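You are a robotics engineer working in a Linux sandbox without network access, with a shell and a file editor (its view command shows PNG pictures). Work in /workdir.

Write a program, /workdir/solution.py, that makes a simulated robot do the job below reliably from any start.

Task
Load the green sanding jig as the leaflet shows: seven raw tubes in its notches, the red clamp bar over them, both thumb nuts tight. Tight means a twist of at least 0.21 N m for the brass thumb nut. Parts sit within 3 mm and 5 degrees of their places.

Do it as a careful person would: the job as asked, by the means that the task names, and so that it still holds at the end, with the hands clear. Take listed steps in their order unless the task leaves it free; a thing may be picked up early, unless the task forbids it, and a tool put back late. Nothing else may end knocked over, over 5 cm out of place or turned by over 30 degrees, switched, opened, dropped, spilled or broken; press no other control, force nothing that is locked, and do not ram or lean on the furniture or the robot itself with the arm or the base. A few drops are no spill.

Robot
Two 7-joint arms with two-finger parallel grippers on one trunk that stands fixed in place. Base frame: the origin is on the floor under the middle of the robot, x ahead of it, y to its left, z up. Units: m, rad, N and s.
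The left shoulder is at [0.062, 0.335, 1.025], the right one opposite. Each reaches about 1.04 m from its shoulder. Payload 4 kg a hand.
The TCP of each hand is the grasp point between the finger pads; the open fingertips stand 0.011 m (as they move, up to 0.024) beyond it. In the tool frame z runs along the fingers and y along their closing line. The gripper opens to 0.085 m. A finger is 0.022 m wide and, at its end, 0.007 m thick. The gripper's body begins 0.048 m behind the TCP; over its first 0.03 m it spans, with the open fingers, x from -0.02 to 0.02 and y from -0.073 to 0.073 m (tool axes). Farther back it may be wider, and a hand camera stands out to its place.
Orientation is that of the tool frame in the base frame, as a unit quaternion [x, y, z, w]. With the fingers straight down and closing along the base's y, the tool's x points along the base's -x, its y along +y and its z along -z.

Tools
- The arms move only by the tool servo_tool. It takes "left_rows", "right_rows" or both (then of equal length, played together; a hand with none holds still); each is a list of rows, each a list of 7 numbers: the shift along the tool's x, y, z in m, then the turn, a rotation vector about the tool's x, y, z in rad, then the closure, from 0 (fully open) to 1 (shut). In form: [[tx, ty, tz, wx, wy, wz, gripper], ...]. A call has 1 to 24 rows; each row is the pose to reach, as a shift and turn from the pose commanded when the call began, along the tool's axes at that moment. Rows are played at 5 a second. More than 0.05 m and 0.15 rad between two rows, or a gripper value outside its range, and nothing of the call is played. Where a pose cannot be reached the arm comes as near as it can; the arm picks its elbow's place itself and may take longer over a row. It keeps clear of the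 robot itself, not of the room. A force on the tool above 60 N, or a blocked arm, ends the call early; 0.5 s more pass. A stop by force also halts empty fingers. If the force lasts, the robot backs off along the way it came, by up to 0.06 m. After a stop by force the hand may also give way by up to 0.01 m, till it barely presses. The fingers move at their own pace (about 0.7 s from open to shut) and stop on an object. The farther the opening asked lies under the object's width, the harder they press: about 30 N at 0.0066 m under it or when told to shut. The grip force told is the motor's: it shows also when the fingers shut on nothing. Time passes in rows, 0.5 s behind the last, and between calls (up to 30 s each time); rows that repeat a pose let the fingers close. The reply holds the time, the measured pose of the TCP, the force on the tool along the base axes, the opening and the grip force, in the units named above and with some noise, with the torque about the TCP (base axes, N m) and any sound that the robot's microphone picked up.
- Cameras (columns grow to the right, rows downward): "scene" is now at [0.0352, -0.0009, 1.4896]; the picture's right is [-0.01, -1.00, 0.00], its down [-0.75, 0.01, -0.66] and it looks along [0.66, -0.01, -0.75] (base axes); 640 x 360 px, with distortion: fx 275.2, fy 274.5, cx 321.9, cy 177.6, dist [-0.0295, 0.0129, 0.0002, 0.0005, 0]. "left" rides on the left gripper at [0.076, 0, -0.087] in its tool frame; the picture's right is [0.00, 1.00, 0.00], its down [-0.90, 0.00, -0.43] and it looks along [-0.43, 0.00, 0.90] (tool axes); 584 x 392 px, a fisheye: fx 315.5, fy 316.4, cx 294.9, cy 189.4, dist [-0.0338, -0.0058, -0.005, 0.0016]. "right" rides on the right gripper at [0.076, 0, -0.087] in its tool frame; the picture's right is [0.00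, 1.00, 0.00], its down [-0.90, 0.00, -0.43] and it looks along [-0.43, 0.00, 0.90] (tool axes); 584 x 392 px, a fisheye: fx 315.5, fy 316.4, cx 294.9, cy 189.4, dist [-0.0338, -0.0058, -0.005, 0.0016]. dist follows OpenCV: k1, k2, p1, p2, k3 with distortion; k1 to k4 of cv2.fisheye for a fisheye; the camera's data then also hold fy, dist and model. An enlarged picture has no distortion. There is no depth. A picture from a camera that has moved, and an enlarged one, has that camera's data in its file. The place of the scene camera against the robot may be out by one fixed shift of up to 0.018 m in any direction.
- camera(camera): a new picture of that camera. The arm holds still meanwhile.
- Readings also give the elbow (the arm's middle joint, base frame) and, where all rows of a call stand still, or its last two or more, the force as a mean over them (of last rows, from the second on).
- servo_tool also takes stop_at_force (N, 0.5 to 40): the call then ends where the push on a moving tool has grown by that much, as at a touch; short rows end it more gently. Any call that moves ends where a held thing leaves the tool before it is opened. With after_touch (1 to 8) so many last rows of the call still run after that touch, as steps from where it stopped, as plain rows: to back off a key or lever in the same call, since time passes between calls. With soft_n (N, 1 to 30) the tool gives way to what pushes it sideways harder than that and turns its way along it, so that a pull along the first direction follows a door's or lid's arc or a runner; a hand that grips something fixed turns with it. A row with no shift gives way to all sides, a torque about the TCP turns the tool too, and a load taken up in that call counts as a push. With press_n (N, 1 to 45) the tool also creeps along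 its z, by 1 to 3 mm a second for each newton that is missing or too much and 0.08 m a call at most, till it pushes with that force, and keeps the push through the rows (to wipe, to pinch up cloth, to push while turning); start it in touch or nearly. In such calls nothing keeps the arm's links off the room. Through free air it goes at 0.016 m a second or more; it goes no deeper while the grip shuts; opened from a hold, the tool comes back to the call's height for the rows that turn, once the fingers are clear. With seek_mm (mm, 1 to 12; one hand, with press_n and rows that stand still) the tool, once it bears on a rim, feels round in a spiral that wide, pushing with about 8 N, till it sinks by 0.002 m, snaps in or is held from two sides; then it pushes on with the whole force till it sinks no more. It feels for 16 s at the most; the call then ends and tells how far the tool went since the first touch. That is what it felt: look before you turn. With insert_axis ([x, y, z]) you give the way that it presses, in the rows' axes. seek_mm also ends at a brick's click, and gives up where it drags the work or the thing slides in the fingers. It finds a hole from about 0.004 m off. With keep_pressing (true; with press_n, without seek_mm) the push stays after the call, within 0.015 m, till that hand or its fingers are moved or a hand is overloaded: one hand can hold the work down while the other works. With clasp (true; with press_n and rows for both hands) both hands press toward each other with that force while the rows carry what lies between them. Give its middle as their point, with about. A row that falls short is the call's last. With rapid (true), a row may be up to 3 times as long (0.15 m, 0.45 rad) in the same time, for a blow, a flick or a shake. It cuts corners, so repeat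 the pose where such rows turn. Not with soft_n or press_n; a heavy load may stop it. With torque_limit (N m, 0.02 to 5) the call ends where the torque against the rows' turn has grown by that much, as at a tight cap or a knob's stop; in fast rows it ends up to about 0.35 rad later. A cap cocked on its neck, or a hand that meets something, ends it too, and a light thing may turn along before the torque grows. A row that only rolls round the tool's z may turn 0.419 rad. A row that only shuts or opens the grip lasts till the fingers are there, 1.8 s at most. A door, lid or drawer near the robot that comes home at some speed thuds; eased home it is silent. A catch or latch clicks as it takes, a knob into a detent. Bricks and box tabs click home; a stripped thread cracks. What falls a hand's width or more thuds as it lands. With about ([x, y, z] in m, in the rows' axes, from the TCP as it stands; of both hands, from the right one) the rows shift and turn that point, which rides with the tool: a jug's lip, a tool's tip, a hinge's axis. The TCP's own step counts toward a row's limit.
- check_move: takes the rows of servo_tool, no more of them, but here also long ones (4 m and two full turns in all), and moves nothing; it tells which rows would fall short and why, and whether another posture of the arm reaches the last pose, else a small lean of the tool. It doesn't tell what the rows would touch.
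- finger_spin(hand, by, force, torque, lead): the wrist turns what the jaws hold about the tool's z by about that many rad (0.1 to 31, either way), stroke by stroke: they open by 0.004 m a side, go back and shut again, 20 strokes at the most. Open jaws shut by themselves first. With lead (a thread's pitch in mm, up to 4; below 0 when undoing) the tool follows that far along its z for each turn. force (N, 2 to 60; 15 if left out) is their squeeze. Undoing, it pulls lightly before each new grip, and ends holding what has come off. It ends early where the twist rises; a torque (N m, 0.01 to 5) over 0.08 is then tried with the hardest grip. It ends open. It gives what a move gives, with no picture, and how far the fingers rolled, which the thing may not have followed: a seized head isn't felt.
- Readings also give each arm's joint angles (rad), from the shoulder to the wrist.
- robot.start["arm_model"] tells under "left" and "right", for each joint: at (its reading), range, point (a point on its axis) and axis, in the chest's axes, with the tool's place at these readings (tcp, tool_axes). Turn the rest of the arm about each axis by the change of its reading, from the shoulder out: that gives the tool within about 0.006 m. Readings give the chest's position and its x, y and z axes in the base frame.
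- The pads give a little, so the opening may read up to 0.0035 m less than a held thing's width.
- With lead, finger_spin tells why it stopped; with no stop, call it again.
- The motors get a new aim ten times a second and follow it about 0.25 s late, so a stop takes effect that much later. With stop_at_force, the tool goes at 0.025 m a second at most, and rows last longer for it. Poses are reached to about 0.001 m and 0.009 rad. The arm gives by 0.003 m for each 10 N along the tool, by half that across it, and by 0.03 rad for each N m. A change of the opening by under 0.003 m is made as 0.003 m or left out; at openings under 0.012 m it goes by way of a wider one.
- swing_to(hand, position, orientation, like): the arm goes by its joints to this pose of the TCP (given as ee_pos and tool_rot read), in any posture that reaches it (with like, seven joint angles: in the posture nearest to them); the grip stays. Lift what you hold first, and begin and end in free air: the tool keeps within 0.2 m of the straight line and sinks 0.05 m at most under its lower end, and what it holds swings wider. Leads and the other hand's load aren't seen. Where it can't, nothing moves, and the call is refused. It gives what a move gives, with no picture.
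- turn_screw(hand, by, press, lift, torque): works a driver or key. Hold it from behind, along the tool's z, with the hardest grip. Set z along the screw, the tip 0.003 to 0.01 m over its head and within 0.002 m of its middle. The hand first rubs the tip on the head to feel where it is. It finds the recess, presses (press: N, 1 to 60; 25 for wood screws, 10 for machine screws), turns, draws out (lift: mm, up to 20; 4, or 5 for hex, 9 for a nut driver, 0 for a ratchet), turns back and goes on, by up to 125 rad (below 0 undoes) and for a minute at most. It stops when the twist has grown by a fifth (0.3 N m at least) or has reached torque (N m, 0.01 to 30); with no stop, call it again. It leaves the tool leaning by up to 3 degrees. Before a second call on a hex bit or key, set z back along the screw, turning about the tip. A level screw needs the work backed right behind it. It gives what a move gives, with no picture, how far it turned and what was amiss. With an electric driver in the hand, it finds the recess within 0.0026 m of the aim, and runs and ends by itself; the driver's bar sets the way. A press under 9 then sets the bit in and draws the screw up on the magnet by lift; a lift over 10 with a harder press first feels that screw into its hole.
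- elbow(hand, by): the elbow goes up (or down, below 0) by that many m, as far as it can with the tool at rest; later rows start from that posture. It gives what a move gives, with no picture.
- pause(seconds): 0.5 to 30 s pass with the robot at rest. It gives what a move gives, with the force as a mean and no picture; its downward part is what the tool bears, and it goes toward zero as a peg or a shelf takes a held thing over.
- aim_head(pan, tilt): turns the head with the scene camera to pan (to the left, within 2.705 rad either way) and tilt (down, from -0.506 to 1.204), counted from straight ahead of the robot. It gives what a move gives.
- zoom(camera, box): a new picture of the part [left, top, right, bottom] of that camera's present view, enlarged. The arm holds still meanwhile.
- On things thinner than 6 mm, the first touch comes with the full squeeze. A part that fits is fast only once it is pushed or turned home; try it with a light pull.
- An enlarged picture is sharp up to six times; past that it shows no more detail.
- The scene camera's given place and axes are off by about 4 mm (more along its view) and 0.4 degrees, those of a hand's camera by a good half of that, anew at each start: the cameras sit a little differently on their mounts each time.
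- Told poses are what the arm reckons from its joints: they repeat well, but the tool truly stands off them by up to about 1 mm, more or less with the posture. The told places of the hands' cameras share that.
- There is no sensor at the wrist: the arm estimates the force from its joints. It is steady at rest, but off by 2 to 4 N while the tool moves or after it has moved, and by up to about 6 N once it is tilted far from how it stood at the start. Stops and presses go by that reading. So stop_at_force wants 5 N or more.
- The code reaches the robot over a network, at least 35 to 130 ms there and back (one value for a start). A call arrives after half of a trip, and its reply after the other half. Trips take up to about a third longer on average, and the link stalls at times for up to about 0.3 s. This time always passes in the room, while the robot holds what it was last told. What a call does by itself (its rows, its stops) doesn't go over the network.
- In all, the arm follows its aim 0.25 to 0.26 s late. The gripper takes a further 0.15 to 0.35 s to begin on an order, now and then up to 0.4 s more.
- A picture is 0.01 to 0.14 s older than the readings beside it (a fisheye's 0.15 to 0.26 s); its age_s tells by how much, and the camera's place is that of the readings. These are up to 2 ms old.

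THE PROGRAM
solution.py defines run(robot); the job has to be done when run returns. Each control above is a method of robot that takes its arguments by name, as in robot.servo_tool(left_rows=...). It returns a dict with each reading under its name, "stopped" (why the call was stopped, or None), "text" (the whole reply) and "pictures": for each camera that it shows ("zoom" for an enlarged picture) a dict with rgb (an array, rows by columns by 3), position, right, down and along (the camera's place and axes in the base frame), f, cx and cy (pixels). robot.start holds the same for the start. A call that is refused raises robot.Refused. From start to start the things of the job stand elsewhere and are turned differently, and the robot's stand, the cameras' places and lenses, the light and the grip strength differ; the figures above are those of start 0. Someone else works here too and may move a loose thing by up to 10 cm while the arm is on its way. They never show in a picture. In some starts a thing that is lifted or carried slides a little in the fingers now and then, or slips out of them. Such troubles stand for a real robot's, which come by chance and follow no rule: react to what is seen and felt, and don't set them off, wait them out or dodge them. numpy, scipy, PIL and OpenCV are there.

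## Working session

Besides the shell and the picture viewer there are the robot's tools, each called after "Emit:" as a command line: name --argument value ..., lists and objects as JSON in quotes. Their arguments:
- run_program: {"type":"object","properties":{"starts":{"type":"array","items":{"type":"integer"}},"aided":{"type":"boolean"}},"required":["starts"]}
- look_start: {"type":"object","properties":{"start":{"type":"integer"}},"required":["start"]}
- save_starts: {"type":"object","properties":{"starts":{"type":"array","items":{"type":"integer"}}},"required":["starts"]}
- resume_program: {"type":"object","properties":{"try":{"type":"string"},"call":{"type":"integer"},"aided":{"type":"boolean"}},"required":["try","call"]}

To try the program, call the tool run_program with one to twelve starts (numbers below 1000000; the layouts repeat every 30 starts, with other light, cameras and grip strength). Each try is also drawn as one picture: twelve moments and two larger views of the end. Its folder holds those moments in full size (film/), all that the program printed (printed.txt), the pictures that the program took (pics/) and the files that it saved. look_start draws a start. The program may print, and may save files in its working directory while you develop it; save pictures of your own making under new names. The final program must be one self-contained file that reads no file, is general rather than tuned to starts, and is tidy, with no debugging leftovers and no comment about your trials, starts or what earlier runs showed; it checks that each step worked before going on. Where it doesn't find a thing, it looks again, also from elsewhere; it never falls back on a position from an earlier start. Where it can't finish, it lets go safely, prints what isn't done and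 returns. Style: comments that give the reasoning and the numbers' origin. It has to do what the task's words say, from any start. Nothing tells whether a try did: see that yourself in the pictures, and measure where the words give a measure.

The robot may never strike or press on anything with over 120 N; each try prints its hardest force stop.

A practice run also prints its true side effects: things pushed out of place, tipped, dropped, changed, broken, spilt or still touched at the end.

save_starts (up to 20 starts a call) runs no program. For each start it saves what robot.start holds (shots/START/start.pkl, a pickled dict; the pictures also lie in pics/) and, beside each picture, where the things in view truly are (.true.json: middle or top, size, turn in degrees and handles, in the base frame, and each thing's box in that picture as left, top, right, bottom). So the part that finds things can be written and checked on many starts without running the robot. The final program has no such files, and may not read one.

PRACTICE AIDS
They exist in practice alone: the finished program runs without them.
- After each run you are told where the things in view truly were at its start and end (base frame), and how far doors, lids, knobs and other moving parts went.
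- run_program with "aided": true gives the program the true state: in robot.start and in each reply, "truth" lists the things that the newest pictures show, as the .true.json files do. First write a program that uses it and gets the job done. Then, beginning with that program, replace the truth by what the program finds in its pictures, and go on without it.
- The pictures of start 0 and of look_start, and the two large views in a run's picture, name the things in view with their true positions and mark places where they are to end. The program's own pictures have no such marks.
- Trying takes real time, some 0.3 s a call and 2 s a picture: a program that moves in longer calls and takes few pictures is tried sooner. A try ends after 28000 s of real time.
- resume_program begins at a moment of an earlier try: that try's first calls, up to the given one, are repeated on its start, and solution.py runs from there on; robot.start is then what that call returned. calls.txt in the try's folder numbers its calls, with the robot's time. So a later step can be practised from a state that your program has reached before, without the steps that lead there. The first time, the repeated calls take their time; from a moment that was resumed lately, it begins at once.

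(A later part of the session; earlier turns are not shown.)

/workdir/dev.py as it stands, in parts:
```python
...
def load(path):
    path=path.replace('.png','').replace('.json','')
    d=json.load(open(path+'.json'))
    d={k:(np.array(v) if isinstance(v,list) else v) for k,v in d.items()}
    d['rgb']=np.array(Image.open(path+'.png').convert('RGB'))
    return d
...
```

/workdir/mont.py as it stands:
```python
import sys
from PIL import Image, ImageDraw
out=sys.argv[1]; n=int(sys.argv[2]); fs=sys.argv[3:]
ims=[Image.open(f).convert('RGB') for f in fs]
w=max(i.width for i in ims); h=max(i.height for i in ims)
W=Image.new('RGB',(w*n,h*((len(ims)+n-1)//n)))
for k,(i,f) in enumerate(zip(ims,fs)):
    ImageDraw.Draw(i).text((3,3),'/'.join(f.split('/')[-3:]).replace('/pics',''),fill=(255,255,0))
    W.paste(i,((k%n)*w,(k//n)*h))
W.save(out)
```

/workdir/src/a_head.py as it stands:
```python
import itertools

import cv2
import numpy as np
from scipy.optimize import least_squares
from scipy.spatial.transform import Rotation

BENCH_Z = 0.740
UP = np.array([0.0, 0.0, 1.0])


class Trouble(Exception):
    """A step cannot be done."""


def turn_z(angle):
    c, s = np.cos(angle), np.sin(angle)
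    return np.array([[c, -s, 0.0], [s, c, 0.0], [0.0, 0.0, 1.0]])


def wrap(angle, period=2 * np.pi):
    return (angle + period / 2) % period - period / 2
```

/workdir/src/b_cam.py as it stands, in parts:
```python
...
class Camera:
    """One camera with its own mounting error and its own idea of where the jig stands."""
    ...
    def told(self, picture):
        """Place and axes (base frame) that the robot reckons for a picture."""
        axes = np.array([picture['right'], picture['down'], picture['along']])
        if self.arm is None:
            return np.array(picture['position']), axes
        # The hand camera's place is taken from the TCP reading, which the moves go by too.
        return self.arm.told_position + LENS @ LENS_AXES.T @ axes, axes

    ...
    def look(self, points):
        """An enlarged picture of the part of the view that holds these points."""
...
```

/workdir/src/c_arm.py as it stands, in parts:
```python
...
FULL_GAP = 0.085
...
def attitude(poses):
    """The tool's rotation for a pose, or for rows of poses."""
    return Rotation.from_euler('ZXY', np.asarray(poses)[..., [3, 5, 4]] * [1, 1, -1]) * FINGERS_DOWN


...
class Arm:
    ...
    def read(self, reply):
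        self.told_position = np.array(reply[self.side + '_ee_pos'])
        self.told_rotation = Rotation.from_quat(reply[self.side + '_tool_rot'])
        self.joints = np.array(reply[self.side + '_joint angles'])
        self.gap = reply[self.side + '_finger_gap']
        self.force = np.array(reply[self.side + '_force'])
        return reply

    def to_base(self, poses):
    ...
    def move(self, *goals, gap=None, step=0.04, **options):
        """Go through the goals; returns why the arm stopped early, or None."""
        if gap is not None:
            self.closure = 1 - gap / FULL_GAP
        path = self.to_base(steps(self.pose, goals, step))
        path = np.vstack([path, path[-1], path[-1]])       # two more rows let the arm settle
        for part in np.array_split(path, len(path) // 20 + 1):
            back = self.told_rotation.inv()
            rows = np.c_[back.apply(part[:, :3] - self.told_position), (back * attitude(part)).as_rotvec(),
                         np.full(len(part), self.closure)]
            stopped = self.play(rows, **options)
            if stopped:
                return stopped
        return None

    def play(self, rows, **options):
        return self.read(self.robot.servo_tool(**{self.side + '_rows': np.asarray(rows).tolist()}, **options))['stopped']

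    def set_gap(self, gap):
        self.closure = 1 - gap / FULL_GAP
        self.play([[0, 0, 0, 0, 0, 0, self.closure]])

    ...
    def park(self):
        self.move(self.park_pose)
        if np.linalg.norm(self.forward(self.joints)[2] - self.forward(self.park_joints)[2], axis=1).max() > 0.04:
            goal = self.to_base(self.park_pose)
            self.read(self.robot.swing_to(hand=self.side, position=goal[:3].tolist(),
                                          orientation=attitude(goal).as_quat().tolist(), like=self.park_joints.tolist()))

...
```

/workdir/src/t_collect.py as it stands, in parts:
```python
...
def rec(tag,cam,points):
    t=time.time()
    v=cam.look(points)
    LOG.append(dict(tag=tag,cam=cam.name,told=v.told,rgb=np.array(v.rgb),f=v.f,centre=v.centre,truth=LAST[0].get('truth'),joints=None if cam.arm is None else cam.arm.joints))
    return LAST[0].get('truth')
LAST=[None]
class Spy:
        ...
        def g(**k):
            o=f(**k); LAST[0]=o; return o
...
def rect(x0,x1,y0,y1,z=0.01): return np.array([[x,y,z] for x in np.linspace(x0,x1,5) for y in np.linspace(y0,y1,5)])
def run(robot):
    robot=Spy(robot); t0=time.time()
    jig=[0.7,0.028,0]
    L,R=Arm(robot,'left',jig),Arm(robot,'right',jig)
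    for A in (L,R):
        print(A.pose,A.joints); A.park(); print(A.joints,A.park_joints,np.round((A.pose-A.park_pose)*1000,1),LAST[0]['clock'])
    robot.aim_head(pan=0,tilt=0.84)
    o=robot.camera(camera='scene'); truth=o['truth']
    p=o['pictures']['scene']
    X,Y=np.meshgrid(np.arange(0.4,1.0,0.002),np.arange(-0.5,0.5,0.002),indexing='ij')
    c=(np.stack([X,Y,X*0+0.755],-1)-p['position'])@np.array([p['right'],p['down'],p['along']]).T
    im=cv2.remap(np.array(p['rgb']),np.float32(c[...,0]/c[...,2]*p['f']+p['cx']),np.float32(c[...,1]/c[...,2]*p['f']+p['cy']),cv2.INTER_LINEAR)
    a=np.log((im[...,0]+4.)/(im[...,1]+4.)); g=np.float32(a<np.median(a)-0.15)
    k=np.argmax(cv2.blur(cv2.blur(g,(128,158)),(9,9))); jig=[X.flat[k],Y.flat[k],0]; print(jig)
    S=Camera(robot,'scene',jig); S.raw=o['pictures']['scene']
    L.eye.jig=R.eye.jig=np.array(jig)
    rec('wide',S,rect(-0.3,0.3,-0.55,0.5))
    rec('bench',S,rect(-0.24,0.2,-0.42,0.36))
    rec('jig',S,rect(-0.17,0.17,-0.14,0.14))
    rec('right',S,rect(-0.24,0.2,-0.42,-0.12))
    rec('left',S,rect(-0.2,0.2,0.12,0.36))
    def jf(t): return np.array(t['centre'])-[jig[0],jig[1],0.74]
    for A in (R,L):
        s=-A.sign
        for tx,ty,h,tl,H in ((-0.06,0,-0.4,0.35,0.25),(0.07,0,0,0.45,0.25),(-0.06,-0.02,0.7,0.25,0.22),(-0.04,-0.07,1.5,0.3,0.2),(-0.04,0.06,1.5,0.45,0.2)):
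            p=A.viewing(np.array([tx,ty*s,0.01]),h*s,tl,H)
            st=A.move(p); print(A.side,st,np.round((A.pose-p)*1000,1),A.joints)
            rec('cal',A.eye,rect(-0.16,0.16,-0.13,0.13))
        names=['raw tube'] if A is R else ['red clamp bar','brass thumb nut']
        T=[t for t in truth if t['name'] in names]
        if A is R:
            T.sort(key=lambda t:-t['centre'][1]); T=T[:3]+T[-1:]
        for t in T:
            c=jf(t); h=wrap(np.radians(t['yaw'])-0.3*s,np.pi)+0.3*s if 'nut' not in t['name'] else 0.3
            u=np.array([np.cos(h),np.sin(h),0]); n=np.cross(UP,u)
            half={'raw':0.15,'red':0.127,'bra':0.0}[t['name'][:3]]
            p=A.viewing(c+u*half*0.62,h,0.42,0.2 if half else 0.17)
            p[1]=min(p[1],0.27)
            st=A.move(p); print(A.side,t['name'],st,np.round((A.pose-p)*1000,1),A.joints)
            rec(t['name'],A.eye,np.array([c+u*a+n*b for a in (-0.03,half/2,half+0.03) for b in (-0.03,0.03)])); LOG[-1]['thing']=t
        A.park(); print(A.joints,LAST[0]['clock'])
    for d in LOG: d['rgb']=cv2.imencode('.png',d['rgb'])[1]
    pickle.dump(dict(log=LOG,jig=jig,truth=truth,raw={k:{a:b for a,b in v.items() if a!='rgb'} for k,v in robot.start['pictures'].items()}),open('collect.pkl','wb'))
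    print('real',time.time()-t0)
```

View /workdir/tmp/m.png

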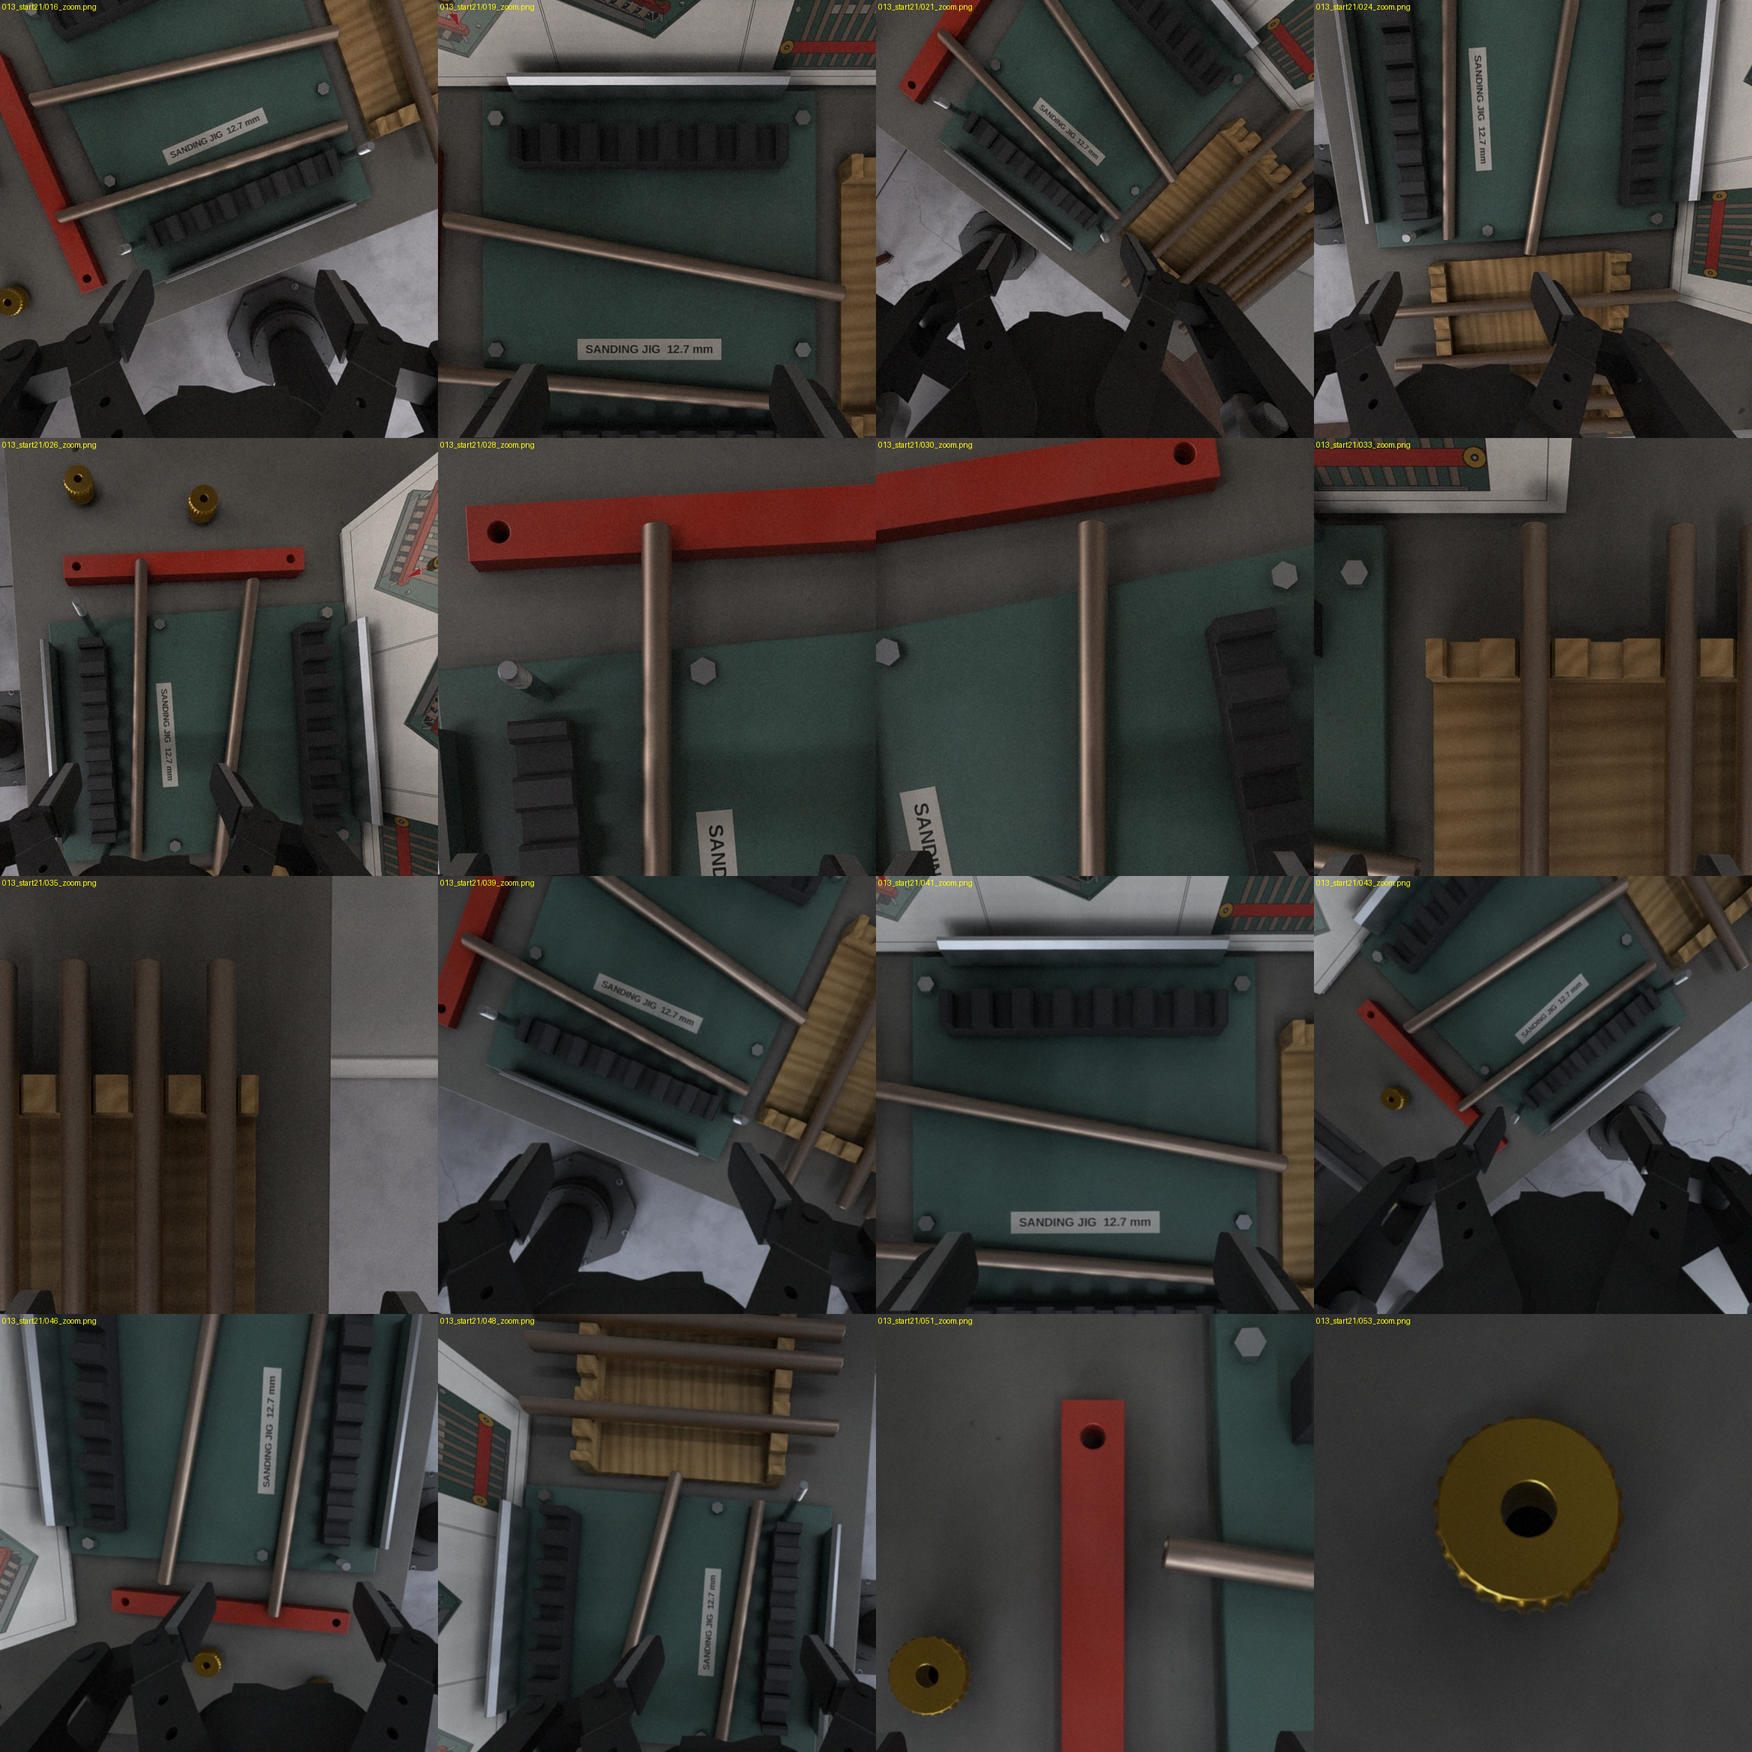

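```bash
cd /workdir; cat > src/t_geo.py <<'E'


def run(robot):
    jig=[0.685,0.028,0]
    L,R=Arm(robot,'left',jig),Arm(robot,'right',jig)
    L.park(); R.park()
    o=robot.aim_head(pan=0,tilt=0.6)
    o=robot.camera(camera='scene'); S=Camera(robot,'scene',jig); S.raw=o['pictures']['scene']
    import pickle; log=[]
    for pose,gap in (([-0.25,-0.03,0.42,0,-0.5,0],0.024),([-0.25,-0.03,0.42,0,-0.5,0],0.045),([-0.25,-0.03,0.42,1.57,0,-0.45],0.024)):
        print(R.move(np.array(pose),gap=gap),R.pose,R.joints); R.set_gap(gap)
        T=attitude(R.pose)
        for pts in ([[0,0,0.03],[0,0,-0.12]],[[0,0,0.03],[0,0,-0.33]]):
            v=S.look(R.pose[:3]+T.apply(pts)); log.append((v.rgb,v.f,v.centre,v.told,R.told_position,R.told_rotation.as_matrix()))
    pickle.dump(log,open('geo.pkl','wb'))
    R.move(np.array([-0.1,-0.1,0.15,0,0.3,0]))
    # rows chained without feedback
    p0=R.pose; print(p0)
    for k in range(12):
        R.play([[0,0.0003,0,0,0,0.002,0]]*3); print('small',np.round((R.pose-p0)*1000,1))
    p0=R.pose
    for k in range(6):
        s=(-1)**k; R.play([[0,0.0213*s,0.0107*s,0,0,0,0]]*3); print('big',np.round((R.pose-p0)*1000,1))
    R.park()
    for pose in ([-0.2,0.15,0.3,1.2,0.9,0],[-0.03,0.12,0.25,1.57,0.9,0],[-0.03,0.12,0.15,1.57,0.6,0]):
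        L.move(np.array([-0.28,0.15,0.25,0,0,0]) if pose[0]==-0.2 else L.pose); print(L.move(np.array(pose)),L.pose,L.joints); robot.camera(camera='left')
E
cat src/a_head.py src/b_cam.py src/c_arm.py src/t_geo.py > solution.py
```

```text
(no output)
```

Emit:
run_program --starts '[2]'

```text
start 2: the program crashed; ended at 23 s after 16 calls; force stops 0; side effects: none; picture: runs/014_start2/film.png
truly, at the start (base frame, m): raw tube middle [0.618, -0.334, 0.762], turned 0.0 degrees; raw tube middle [0.618, -0.303, 0.762], turned 0.0 degrees; raw tube middle [0.618, -0.272, 0.762], turned 0.0 degrees; raw tube middle [0.618, -0.241, 0.762], turned 0.0 degrees; raw tube middle [0.618, -0.21, 0.762], turned 0.0 degrees; raw tube middle [0.618, -0.179, 0.762], turned 0.0 degrees; raw tube middle [0.618, -0.148, 0.762], turned 0.0 degrees; red clamp bar middle [0.674, 0.223, 0.746], turned -7.0 degrees; brass thumb nut middle [0.804, 0.304, 0.748], turned 6.0 degrees; brass thumb nut middle [0.712, 0.298, 0.748], turned 115.0 degrees; long wooden cradle middle [0.618, -0.241, 0.751], turned 0.0 degrees; leaflet middle [0.919, 0.028, 0.885], turned -90.0 degrees
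truly, at the end (base frame, m): raw tube middle [0.618, -0.334, 0.762], turned 0.0 degrees; raw tube middle [0.618, -0.303, 0.762], turned 0.0 degrees; raw tube middle [0.618, -0.272, 0.762], turned 0.0 degrees; raw tube middle [0.618, -0.241, 0.762], turned 0.0 degrees; raw tube middle [0.618, -0.21, 0.762], turned 0.0 degrees; raw tube middle [0.618, -0.179, 0.762], turned 0.0 degrees; raw tube middle [0.618, -0.148, 0.762], turned 0.0 degrees; red clamp bar middle [0.674, 0.223, 0.746], turned -7.0 degrees; brass thumb nut middle [0.804, 0.304, 0.748], turned 6.0 degrees; brass thumb nut middle [0.712, 0.298, 0.748], turned 115.0 degrees
None [-0.2575     -0.0967      0.3876     -0.00122944 -0.41283346  0.00587124] [ 0.276  0.674 -0.55   0.794  0.051  2.054 -0.757]
None [-0.2575     -0.0961      0.3875     -0.00122944 -0.41283346  0.00587124] [ 0.302  0.663 -0.473  0.794  0.01   2.053 -0.73 ]
Traceback (most recent call last):
  File "solution.py", line 240, in run
    print(R.move(np.array(pose),gap=gap),R.pose,R.joints); R.set_gap(gap)
          ~~~~~~^^^^^^^^^^^^^^^^^^^^^^^^
  File "solution.py", line 190, in move
    stopped = self.play(rows, **options)
  File "solution.py", line 196, in play
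    return self.read(self.robot.servo_tool(**{self.side + '_rows': np.asarray(rows).tolist()}, **options))['stopped']
                     ~~~~~~~~~~~~~~~~~~~~~^^^^^^^^^^^^^^^^^^^^^^^^^^^^^^^^^^^^^^^^^^^^^^^^^^^^^^^^^^^^^^^
Refused: row 1 steps farther than a row can; nothing moved
```

```bash
cd /workdir; python - <<'E'
s=open('src/c_arm.py').read()
s=s.replace("""            if stopped:
                return stopped
        return None
""","""            if stopped:
                return stopped
            if (np.linalg.norm(self.told_position - part[-1, :3]) > 0.006
                    or (self.told_rotation.inv() * attitude(part[-1])).magnitude() > 0.03):
                return 'the arm fell short'
        return None
""")
open('src/c_arm.py','w').write(s)
s=open('src/t_geo.py').read()
s=s.replace("(([-0.25,-0.03,0.42,0,-0.5,0],0.024),([-0.25,-0.03,0.42,0,-0.5,0],0.045),([-0.25,-0.03,0.42,1.57,0,-0.45],0.024))","(([-0.25,-0.1,0.36,0.17,-0.25,0],0.024),([-0.25,-0.1,0.36,0.17,-0.25,0],0.045),([-0.25,-0.1,0.36,1.4,0,0.25],0.024))")
s=s.replace("0.17,-0.25","-0.17,-0.25")
open('src/t_geo.py','w').write(s)
E
cat src/a_head.py src/b_cam.py src/c_arm.py src/t_geo.py > solution.py
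```

```text
(no output)
```

Emit:
run_program --starts '[2]' --aided true

```text
start 2: the program ran to its end; ended at 71 s after 50 calls; force stops 0; side effects: none; picture: runs/015_start2/film.png
truly, at the start (base frame, m): raw tube middle [0.618, -0.334, 0.762], turned 0.0 degrees; raw tube middle [0.618, -0.303, 0.762], turned 0.0 degrees; raw tube middle [0.618, -0.272, 0.762], turned 0.0 degrees; raw tube middle [0.618, -0.241, 0.762], turned 0.0 degrees; raw tube middle [0.618, -0.21, 0.762], turned 0.0 degrees; raw tube middle [0.618, -0.179, 0.762], turned 0.0 degrees; raw tube middle [0.618, -0.148, 0.762], turned 0.0 degrees; red clamp bar middle [0.674, 0.223, 0.746], turned -7.0 degrees; brass thumb nut middle [0.804, 0.304, 0.748], turned 6.0 degrees; brass thumb nut middle [0.712, 0.298, 0.748], turned 115.0 degrees; long wooden cradle middle [0.618, -0.241, 0.751], turned 0.0 degrees; leaflet middle [0.919, 0.028, 0.885], turned -90.0 degrees
truly, at the end (base frame, m): raw tube middle [0.618, -0.334, 0.762], turned 0.0 degrees; raw tube middle [0.618, -0.303, 0.762], turned 0.0 degrees; raw tube middle [0.618, -0.272, 0.762], turned 0.0 degrees; raw tube middle [0.618, -0.241, 0.762], turned 0.0 degrees; raw tube middle [0.618, -0.21, 0.762], turned 0.0 degrees; raw tube middle [0.618, -0.179, 0.762], turned 0.0 degrees; raw tube middle [0.618, -0.148, 0.762], turned 0.0 degrees; red clamp bar middle [0.674, 0.223, 0.746], turned -7.0 degrees; brass thumb nut middle [0.804, 0.304, 0.748], turned 6.0 degrees; brass thumb nut middle [0.712, 0.298, 0.748], turned 115.0 degrees; leaflet middle [0.919, 0.028, 0.885], turned -90.0 degrees; long wooden cradle middle [0.618, -0.241, 0.751], turned 0.0 degrees
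None [-0.2502     -0.0995      0.3592     -0.17067624 -0.25304171 -0.00759343] [ 0.201  0.562 -0.6    1.045  0.112  1.78  -0.908]
None [-0.2496     -0.0996      0.3602     -0.16987932 -0.24377175  0.00340814] [ 0.192  0.552 -0.604  1.056  0.108  1.765 -0.902]
None [-2.49400000e-01 -1.00000000e-01  3.59400000e-01  1.40528155e+00
  4.52407801e-04  2.51915063e-01] [ 0.051  0.654 -0.986  1.042  0.316  1.806  0.506]
[-0.0998     -0.1001      0.1503     -0.00136904  0.30529574  0.00425919]
small [-0.1  0.   0.   0.   0.   0. ]
small [-0.1  0.   0.   0.   0.   0. ]
small [-0.1 -1.3  0.2 -8.2 -0.  -0.8]
small [-0.1 -1.3  0.  -8.2 -0.  -0.8]
small [-0.1 -1.3  0.1 -8.2 -0.  -0.8]
small [-0.1 -1.3  0.1 -8.2 -0.  -0.8]
small [ 0.  -2.3  0.2 -8.2 -0.  -0.8]
small [  0.   -2.3   0.1 -16.4  -0.   -1.5]
small [  0.   -2.3   0.2 -16.4  -0.   -1.5]
small [  0.   -3.3   0.1 -16.4  -0.   -1.5]
small [  0.   -3.3  -0.1 -16.4  -0.   -1.5]
small [  0.   -3.8  -0.2 -21.8  -0.1   3.3]
big [  1.9 -21.3 -10.3   0.    0.    0. ]
big [-0.3  0.4  0.3  0.   0.   0. ]
big [  2.1 -21.4 -10.2  -0.    0.    0. ]
big [-0.7  0.2  0.6 -0.   0.   0. ]
big [  2.  -21.1 -10.1   0.    0.    0. ]
big [-0.8  0.2 -0.2  0.   0.   0. ]
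None [-2.00600000e-01  1.50300000e-01  2.99600000e-01  1.19734745e+00
  9.04216867e-01 -4.98032393e-04] [ 0.848  0.572  0.009  1.485  0.773  1.593 -2.231]
the arm fell short [-4.43000000e-02  1.22500000e-01  2.53200000e-01  1.53851100e+00
  9.00066769e-01  1.45852850e-03] [ 0.684  1.237  0.442  0.265  0.438  2.046 -1.85 ]
None [-3.00000000e-02  1.20400000e-01  1.50300000e-01  1.57121130e+00
  5.95646512e-01  1.35191254e-03] [ 0.614  1.147  0.307  0.6    0.253  1.682 -2.021]
```

```bash
cd /workdir; cat > t4.py <<'E'
import pickle,numpy as np,cv2
log=pickle.load(open('runs/015_start2/geo.pkl','rb'))
out=[]
for k,(rgb,f,c,(pos,ax),p,R) in enumerate(log):
    if k in(3,): continue
    a=1 if k<4 else 0
    ext=(0.13,-0.15) if k%2==0 else (0.13,-0.36)
    res=0.0004 if k%2==0 else 0.0008
    U,Z=np.meshgrid(np.arange(-ext[0],ext[0],res),np.arange(ext[1],0.04,res))
    P=np.zeros(U.shape+(3,));P[...,a]=U;P[...,2]=Z
    q=(P@R.T+p-pos)@ax.T
    print(k,(p-pos)@R/np.linalg.norm(p-pos))
    im=cv2.remap(np.array(rgb),np.float32(q[...,0]/q[...,2]*f+c[0]),np.float32(q[...,1]/q[...,2]*f+c[1]),cv2.INTER_LINEAR)
    im=np.uint8(255*(im/255.)**0.6)
    for u in np.arange(-0.12,0.121,0.02):
        x=int((u+ext[0])/res); im[::4,x]=(255,255,0); cv2.putText(im,'%d'%round(u*1000),(x-10,12),0,0.3,(255,0,0))
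    for z in np.arange(-0.34,0.04,0.02):
        y=int((z-ext[1])/res)
        if y>0: im[y,::4]=(255,255,0); cv2.putText(im,'%d'%round(z*1000),(0,y),0,0.3,(255,0,0))
    out.append(cv2.copyMakeBorder(im,0,510-im.shape[0],0,(660 if k%2==0 else 330)-im.shape[1],0))
W=np.vstack([np.hstack([out[0],out[2],out[1]]),np.hstack([out[3],out[4],np.zeros((510,660,3),np.uint8)])])
cv2.imwrite('tmp/g.png',W[...,::-1])
E
python t4.py; python mont.py tmp/m.png 3 $(ls runs/015_start2/pics/*left.png | tail -3); ls runs/015_start2/pics/*left.png
```

```text
0 [0.84787303 0.00309236 0.5301903 ]
1 [0.84787303 0.00309236 0.5301903 ]
2 [0.84388405 0.00970132 0.53643788]
4 [-0.01081194  0.84650634  0.53226884]
5 [-0.01081194  0.84650634  0.53226884]
runs/015_start2/pics/000_left.png
runs/015_start2/pics/054_left.png
runs/015_start2/pics/057_left.png
runs/015_start2/pics/061_left.png
```

View /workdir/tmp/g.png

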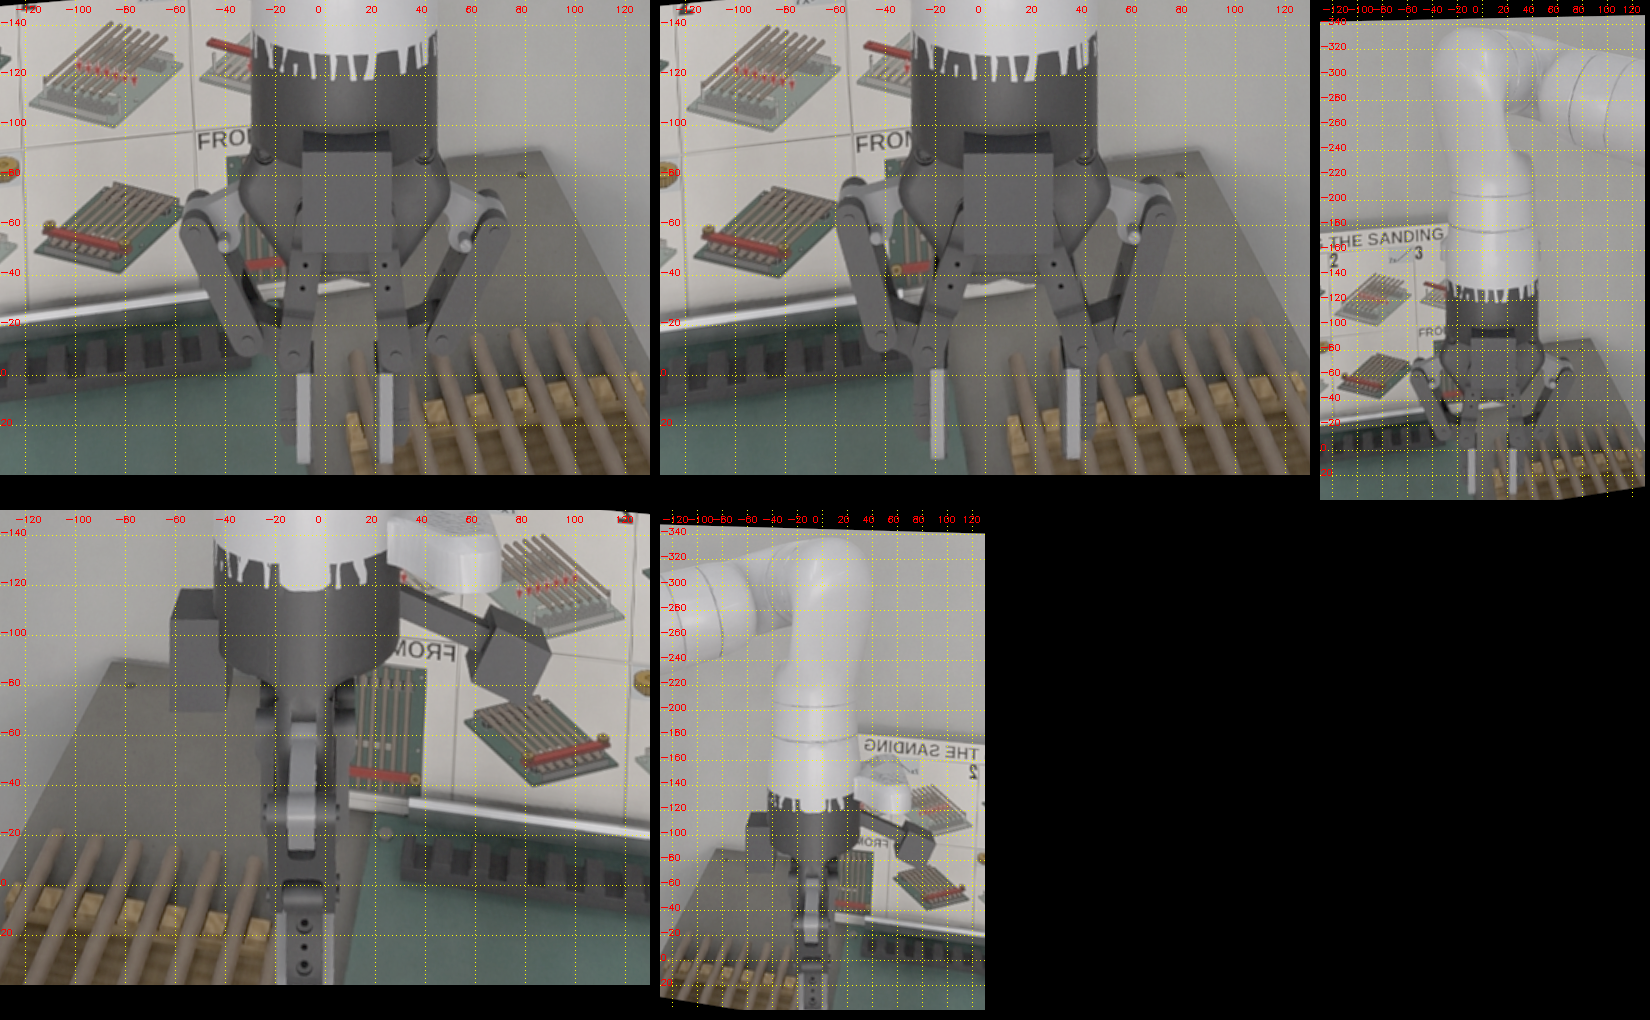

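View /workdir/tmp/m.png

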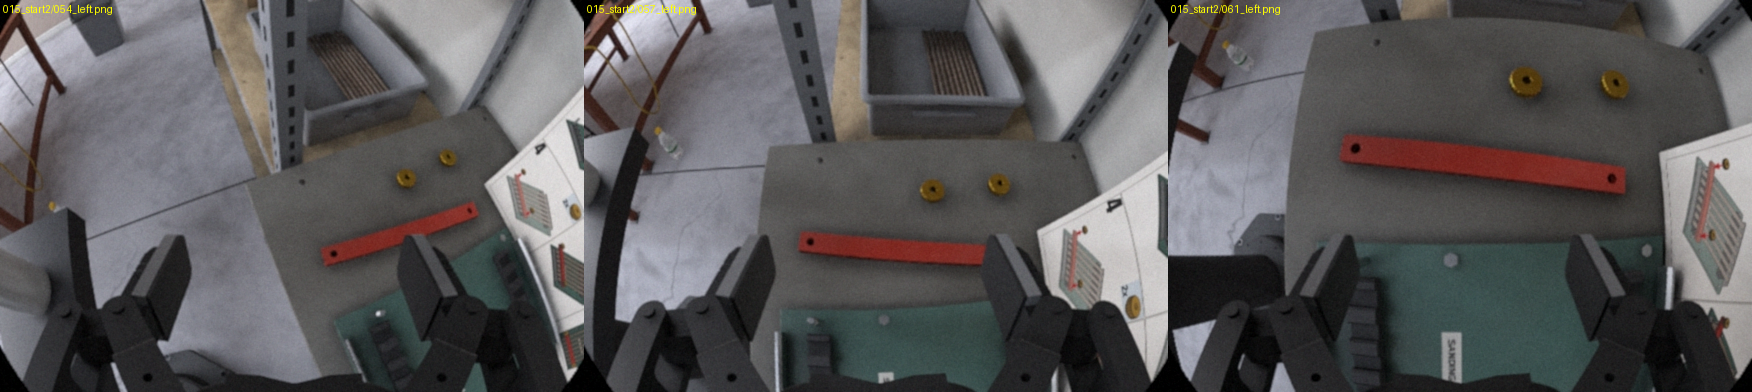

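```bash
cd /workdir
python - <<'E'
s=open('src/c_arm.py').read()
s=s.replace("""        self.force = np.array(reply[self.side + '_force'])
""","""        self.force = np.array(reply[self.side + '_force'])
        self.aim = self.told_position, self.told_rotation
""")
old=s[s.index("            back = self.told_rotation.inv()"):s.index("        return None\n")]
new="""            origin, back = self.aim[0], self.aim[1].inv()
            rows = np.c_[back.apply(part[:, :3] - origin), (back * attitude(part)).as_rotvec(),
                         np.full(len(part), self.closure)]
            stopped = self.play(rows, **options)
            short = part[-1, :3] - self.told_position
            askew = (attitude(part[-1]) * self.told_rotation.inv()).as_rotvec()
            if stopped or np.linalg.norm(short) > 0.006 or np.linalg.norm(askew) > 0.03:
                return stopped or 'the arm fell short'
            # Rows count from the commanded pose, which is not told. The reading scatters
            # round it by up to 1 mm and the goal drifts from it, so the two are blended.
            self.aim = self.told_position + 0.7 * short, Rotation.from_rotvec(0.7 * askew) * self.told_rotation
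"""
s=s.replace(old,new)
s=s.replace("""        self.closure = 1 - gap / FULL_GAP
        self.play([[0, 0, 0, 0, 0, 0, self.closure]])
""","""        self.closure, aim = 1 - gap / FULL_GAP, self.aim
        if not self.play([[0, 0, 0, 0, 0, 0, self.closure]]):
            self.aim = aim
""")
open('src/c_arm.py','w').write(s)
s=open('src/t_collect.py').read()
s=s.replace("print(A.pose,A.joints); A.park(); print(A.joints,A.park_joints,np.round((A.pose-A.park_pose)*1000,1),LAST[0]['clock'])","A.park()")
s=s.replace("jig=[X.flat[k],Y.flat[k],0]; print(jig)","jig=[0.685 if X.flat[k]<0.695 else 0.725,0.028+0.05*round((Y.flat[k]-0.028)/0.05),0]; print(X.flat[k],Y.flat[k],jig)")
s=s.replace("""    rec('bench',S,rect(-0.24,0.2,-0.42,0.36))
""","")
s=s.replace("rect(-0.24,0.2,-0.42,-0.12)","rect(-0.24,0.2,-0.41,0.1)").replace("rect(-0.2,0.2,0.12,0.36)","rect(-0.2,0.2,-0.13,0.35)")
s=s.replace("        s=-A.sign\n","        s=-A.sign\n        gate=np.array([-0.24,0.2*A.sign,0.2,0,0.1,0]); A.move(gate)\n")
s=s.replace("st=A.move(p); print(A.side,st,np.round((A.pose-p)*1000,1),A.joints)","st=A.move(p); E.append(A.pose-p)\n            if st: print(st)")
s=s.replace("st=A.move(p); print(A.side,t['name'],st,np.round((A.pose-p)*1000,1),A.joints)","st=A.move(p); E.append(A.pose-p)\n            if st: print(st)")
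s=s.replace("p[1]=min(p[1],0.27)","p[1]=min(p[1],0.23)").replace("A.park(); print(A.joints,LAST[0]['clock'])","A.move(gate); A.park()")
s=s.replace("LOG=[]","LOG=[];E=[]").replace("print('real',time.time()-t0)","print(np.round(np.std(E,0)*1000,2))")
s=s.replace("T.sort(key=lambda t:-t['centre'][1]); T=T[:3]+T[-1:]","T=[t for t in T if t['centre'][1]<0.5 and t['centre'][2]>0.7]; T.sort(key=lambda t:-t['centre'][1]); T=T[:3]+T[-1:]")
open('src/t_collect.py','w').write(s)
E
cat src/a_head.py src/b_cam.py src/c_arm.py src/t_collect.py > solution.py
```

```text
(no output)
```

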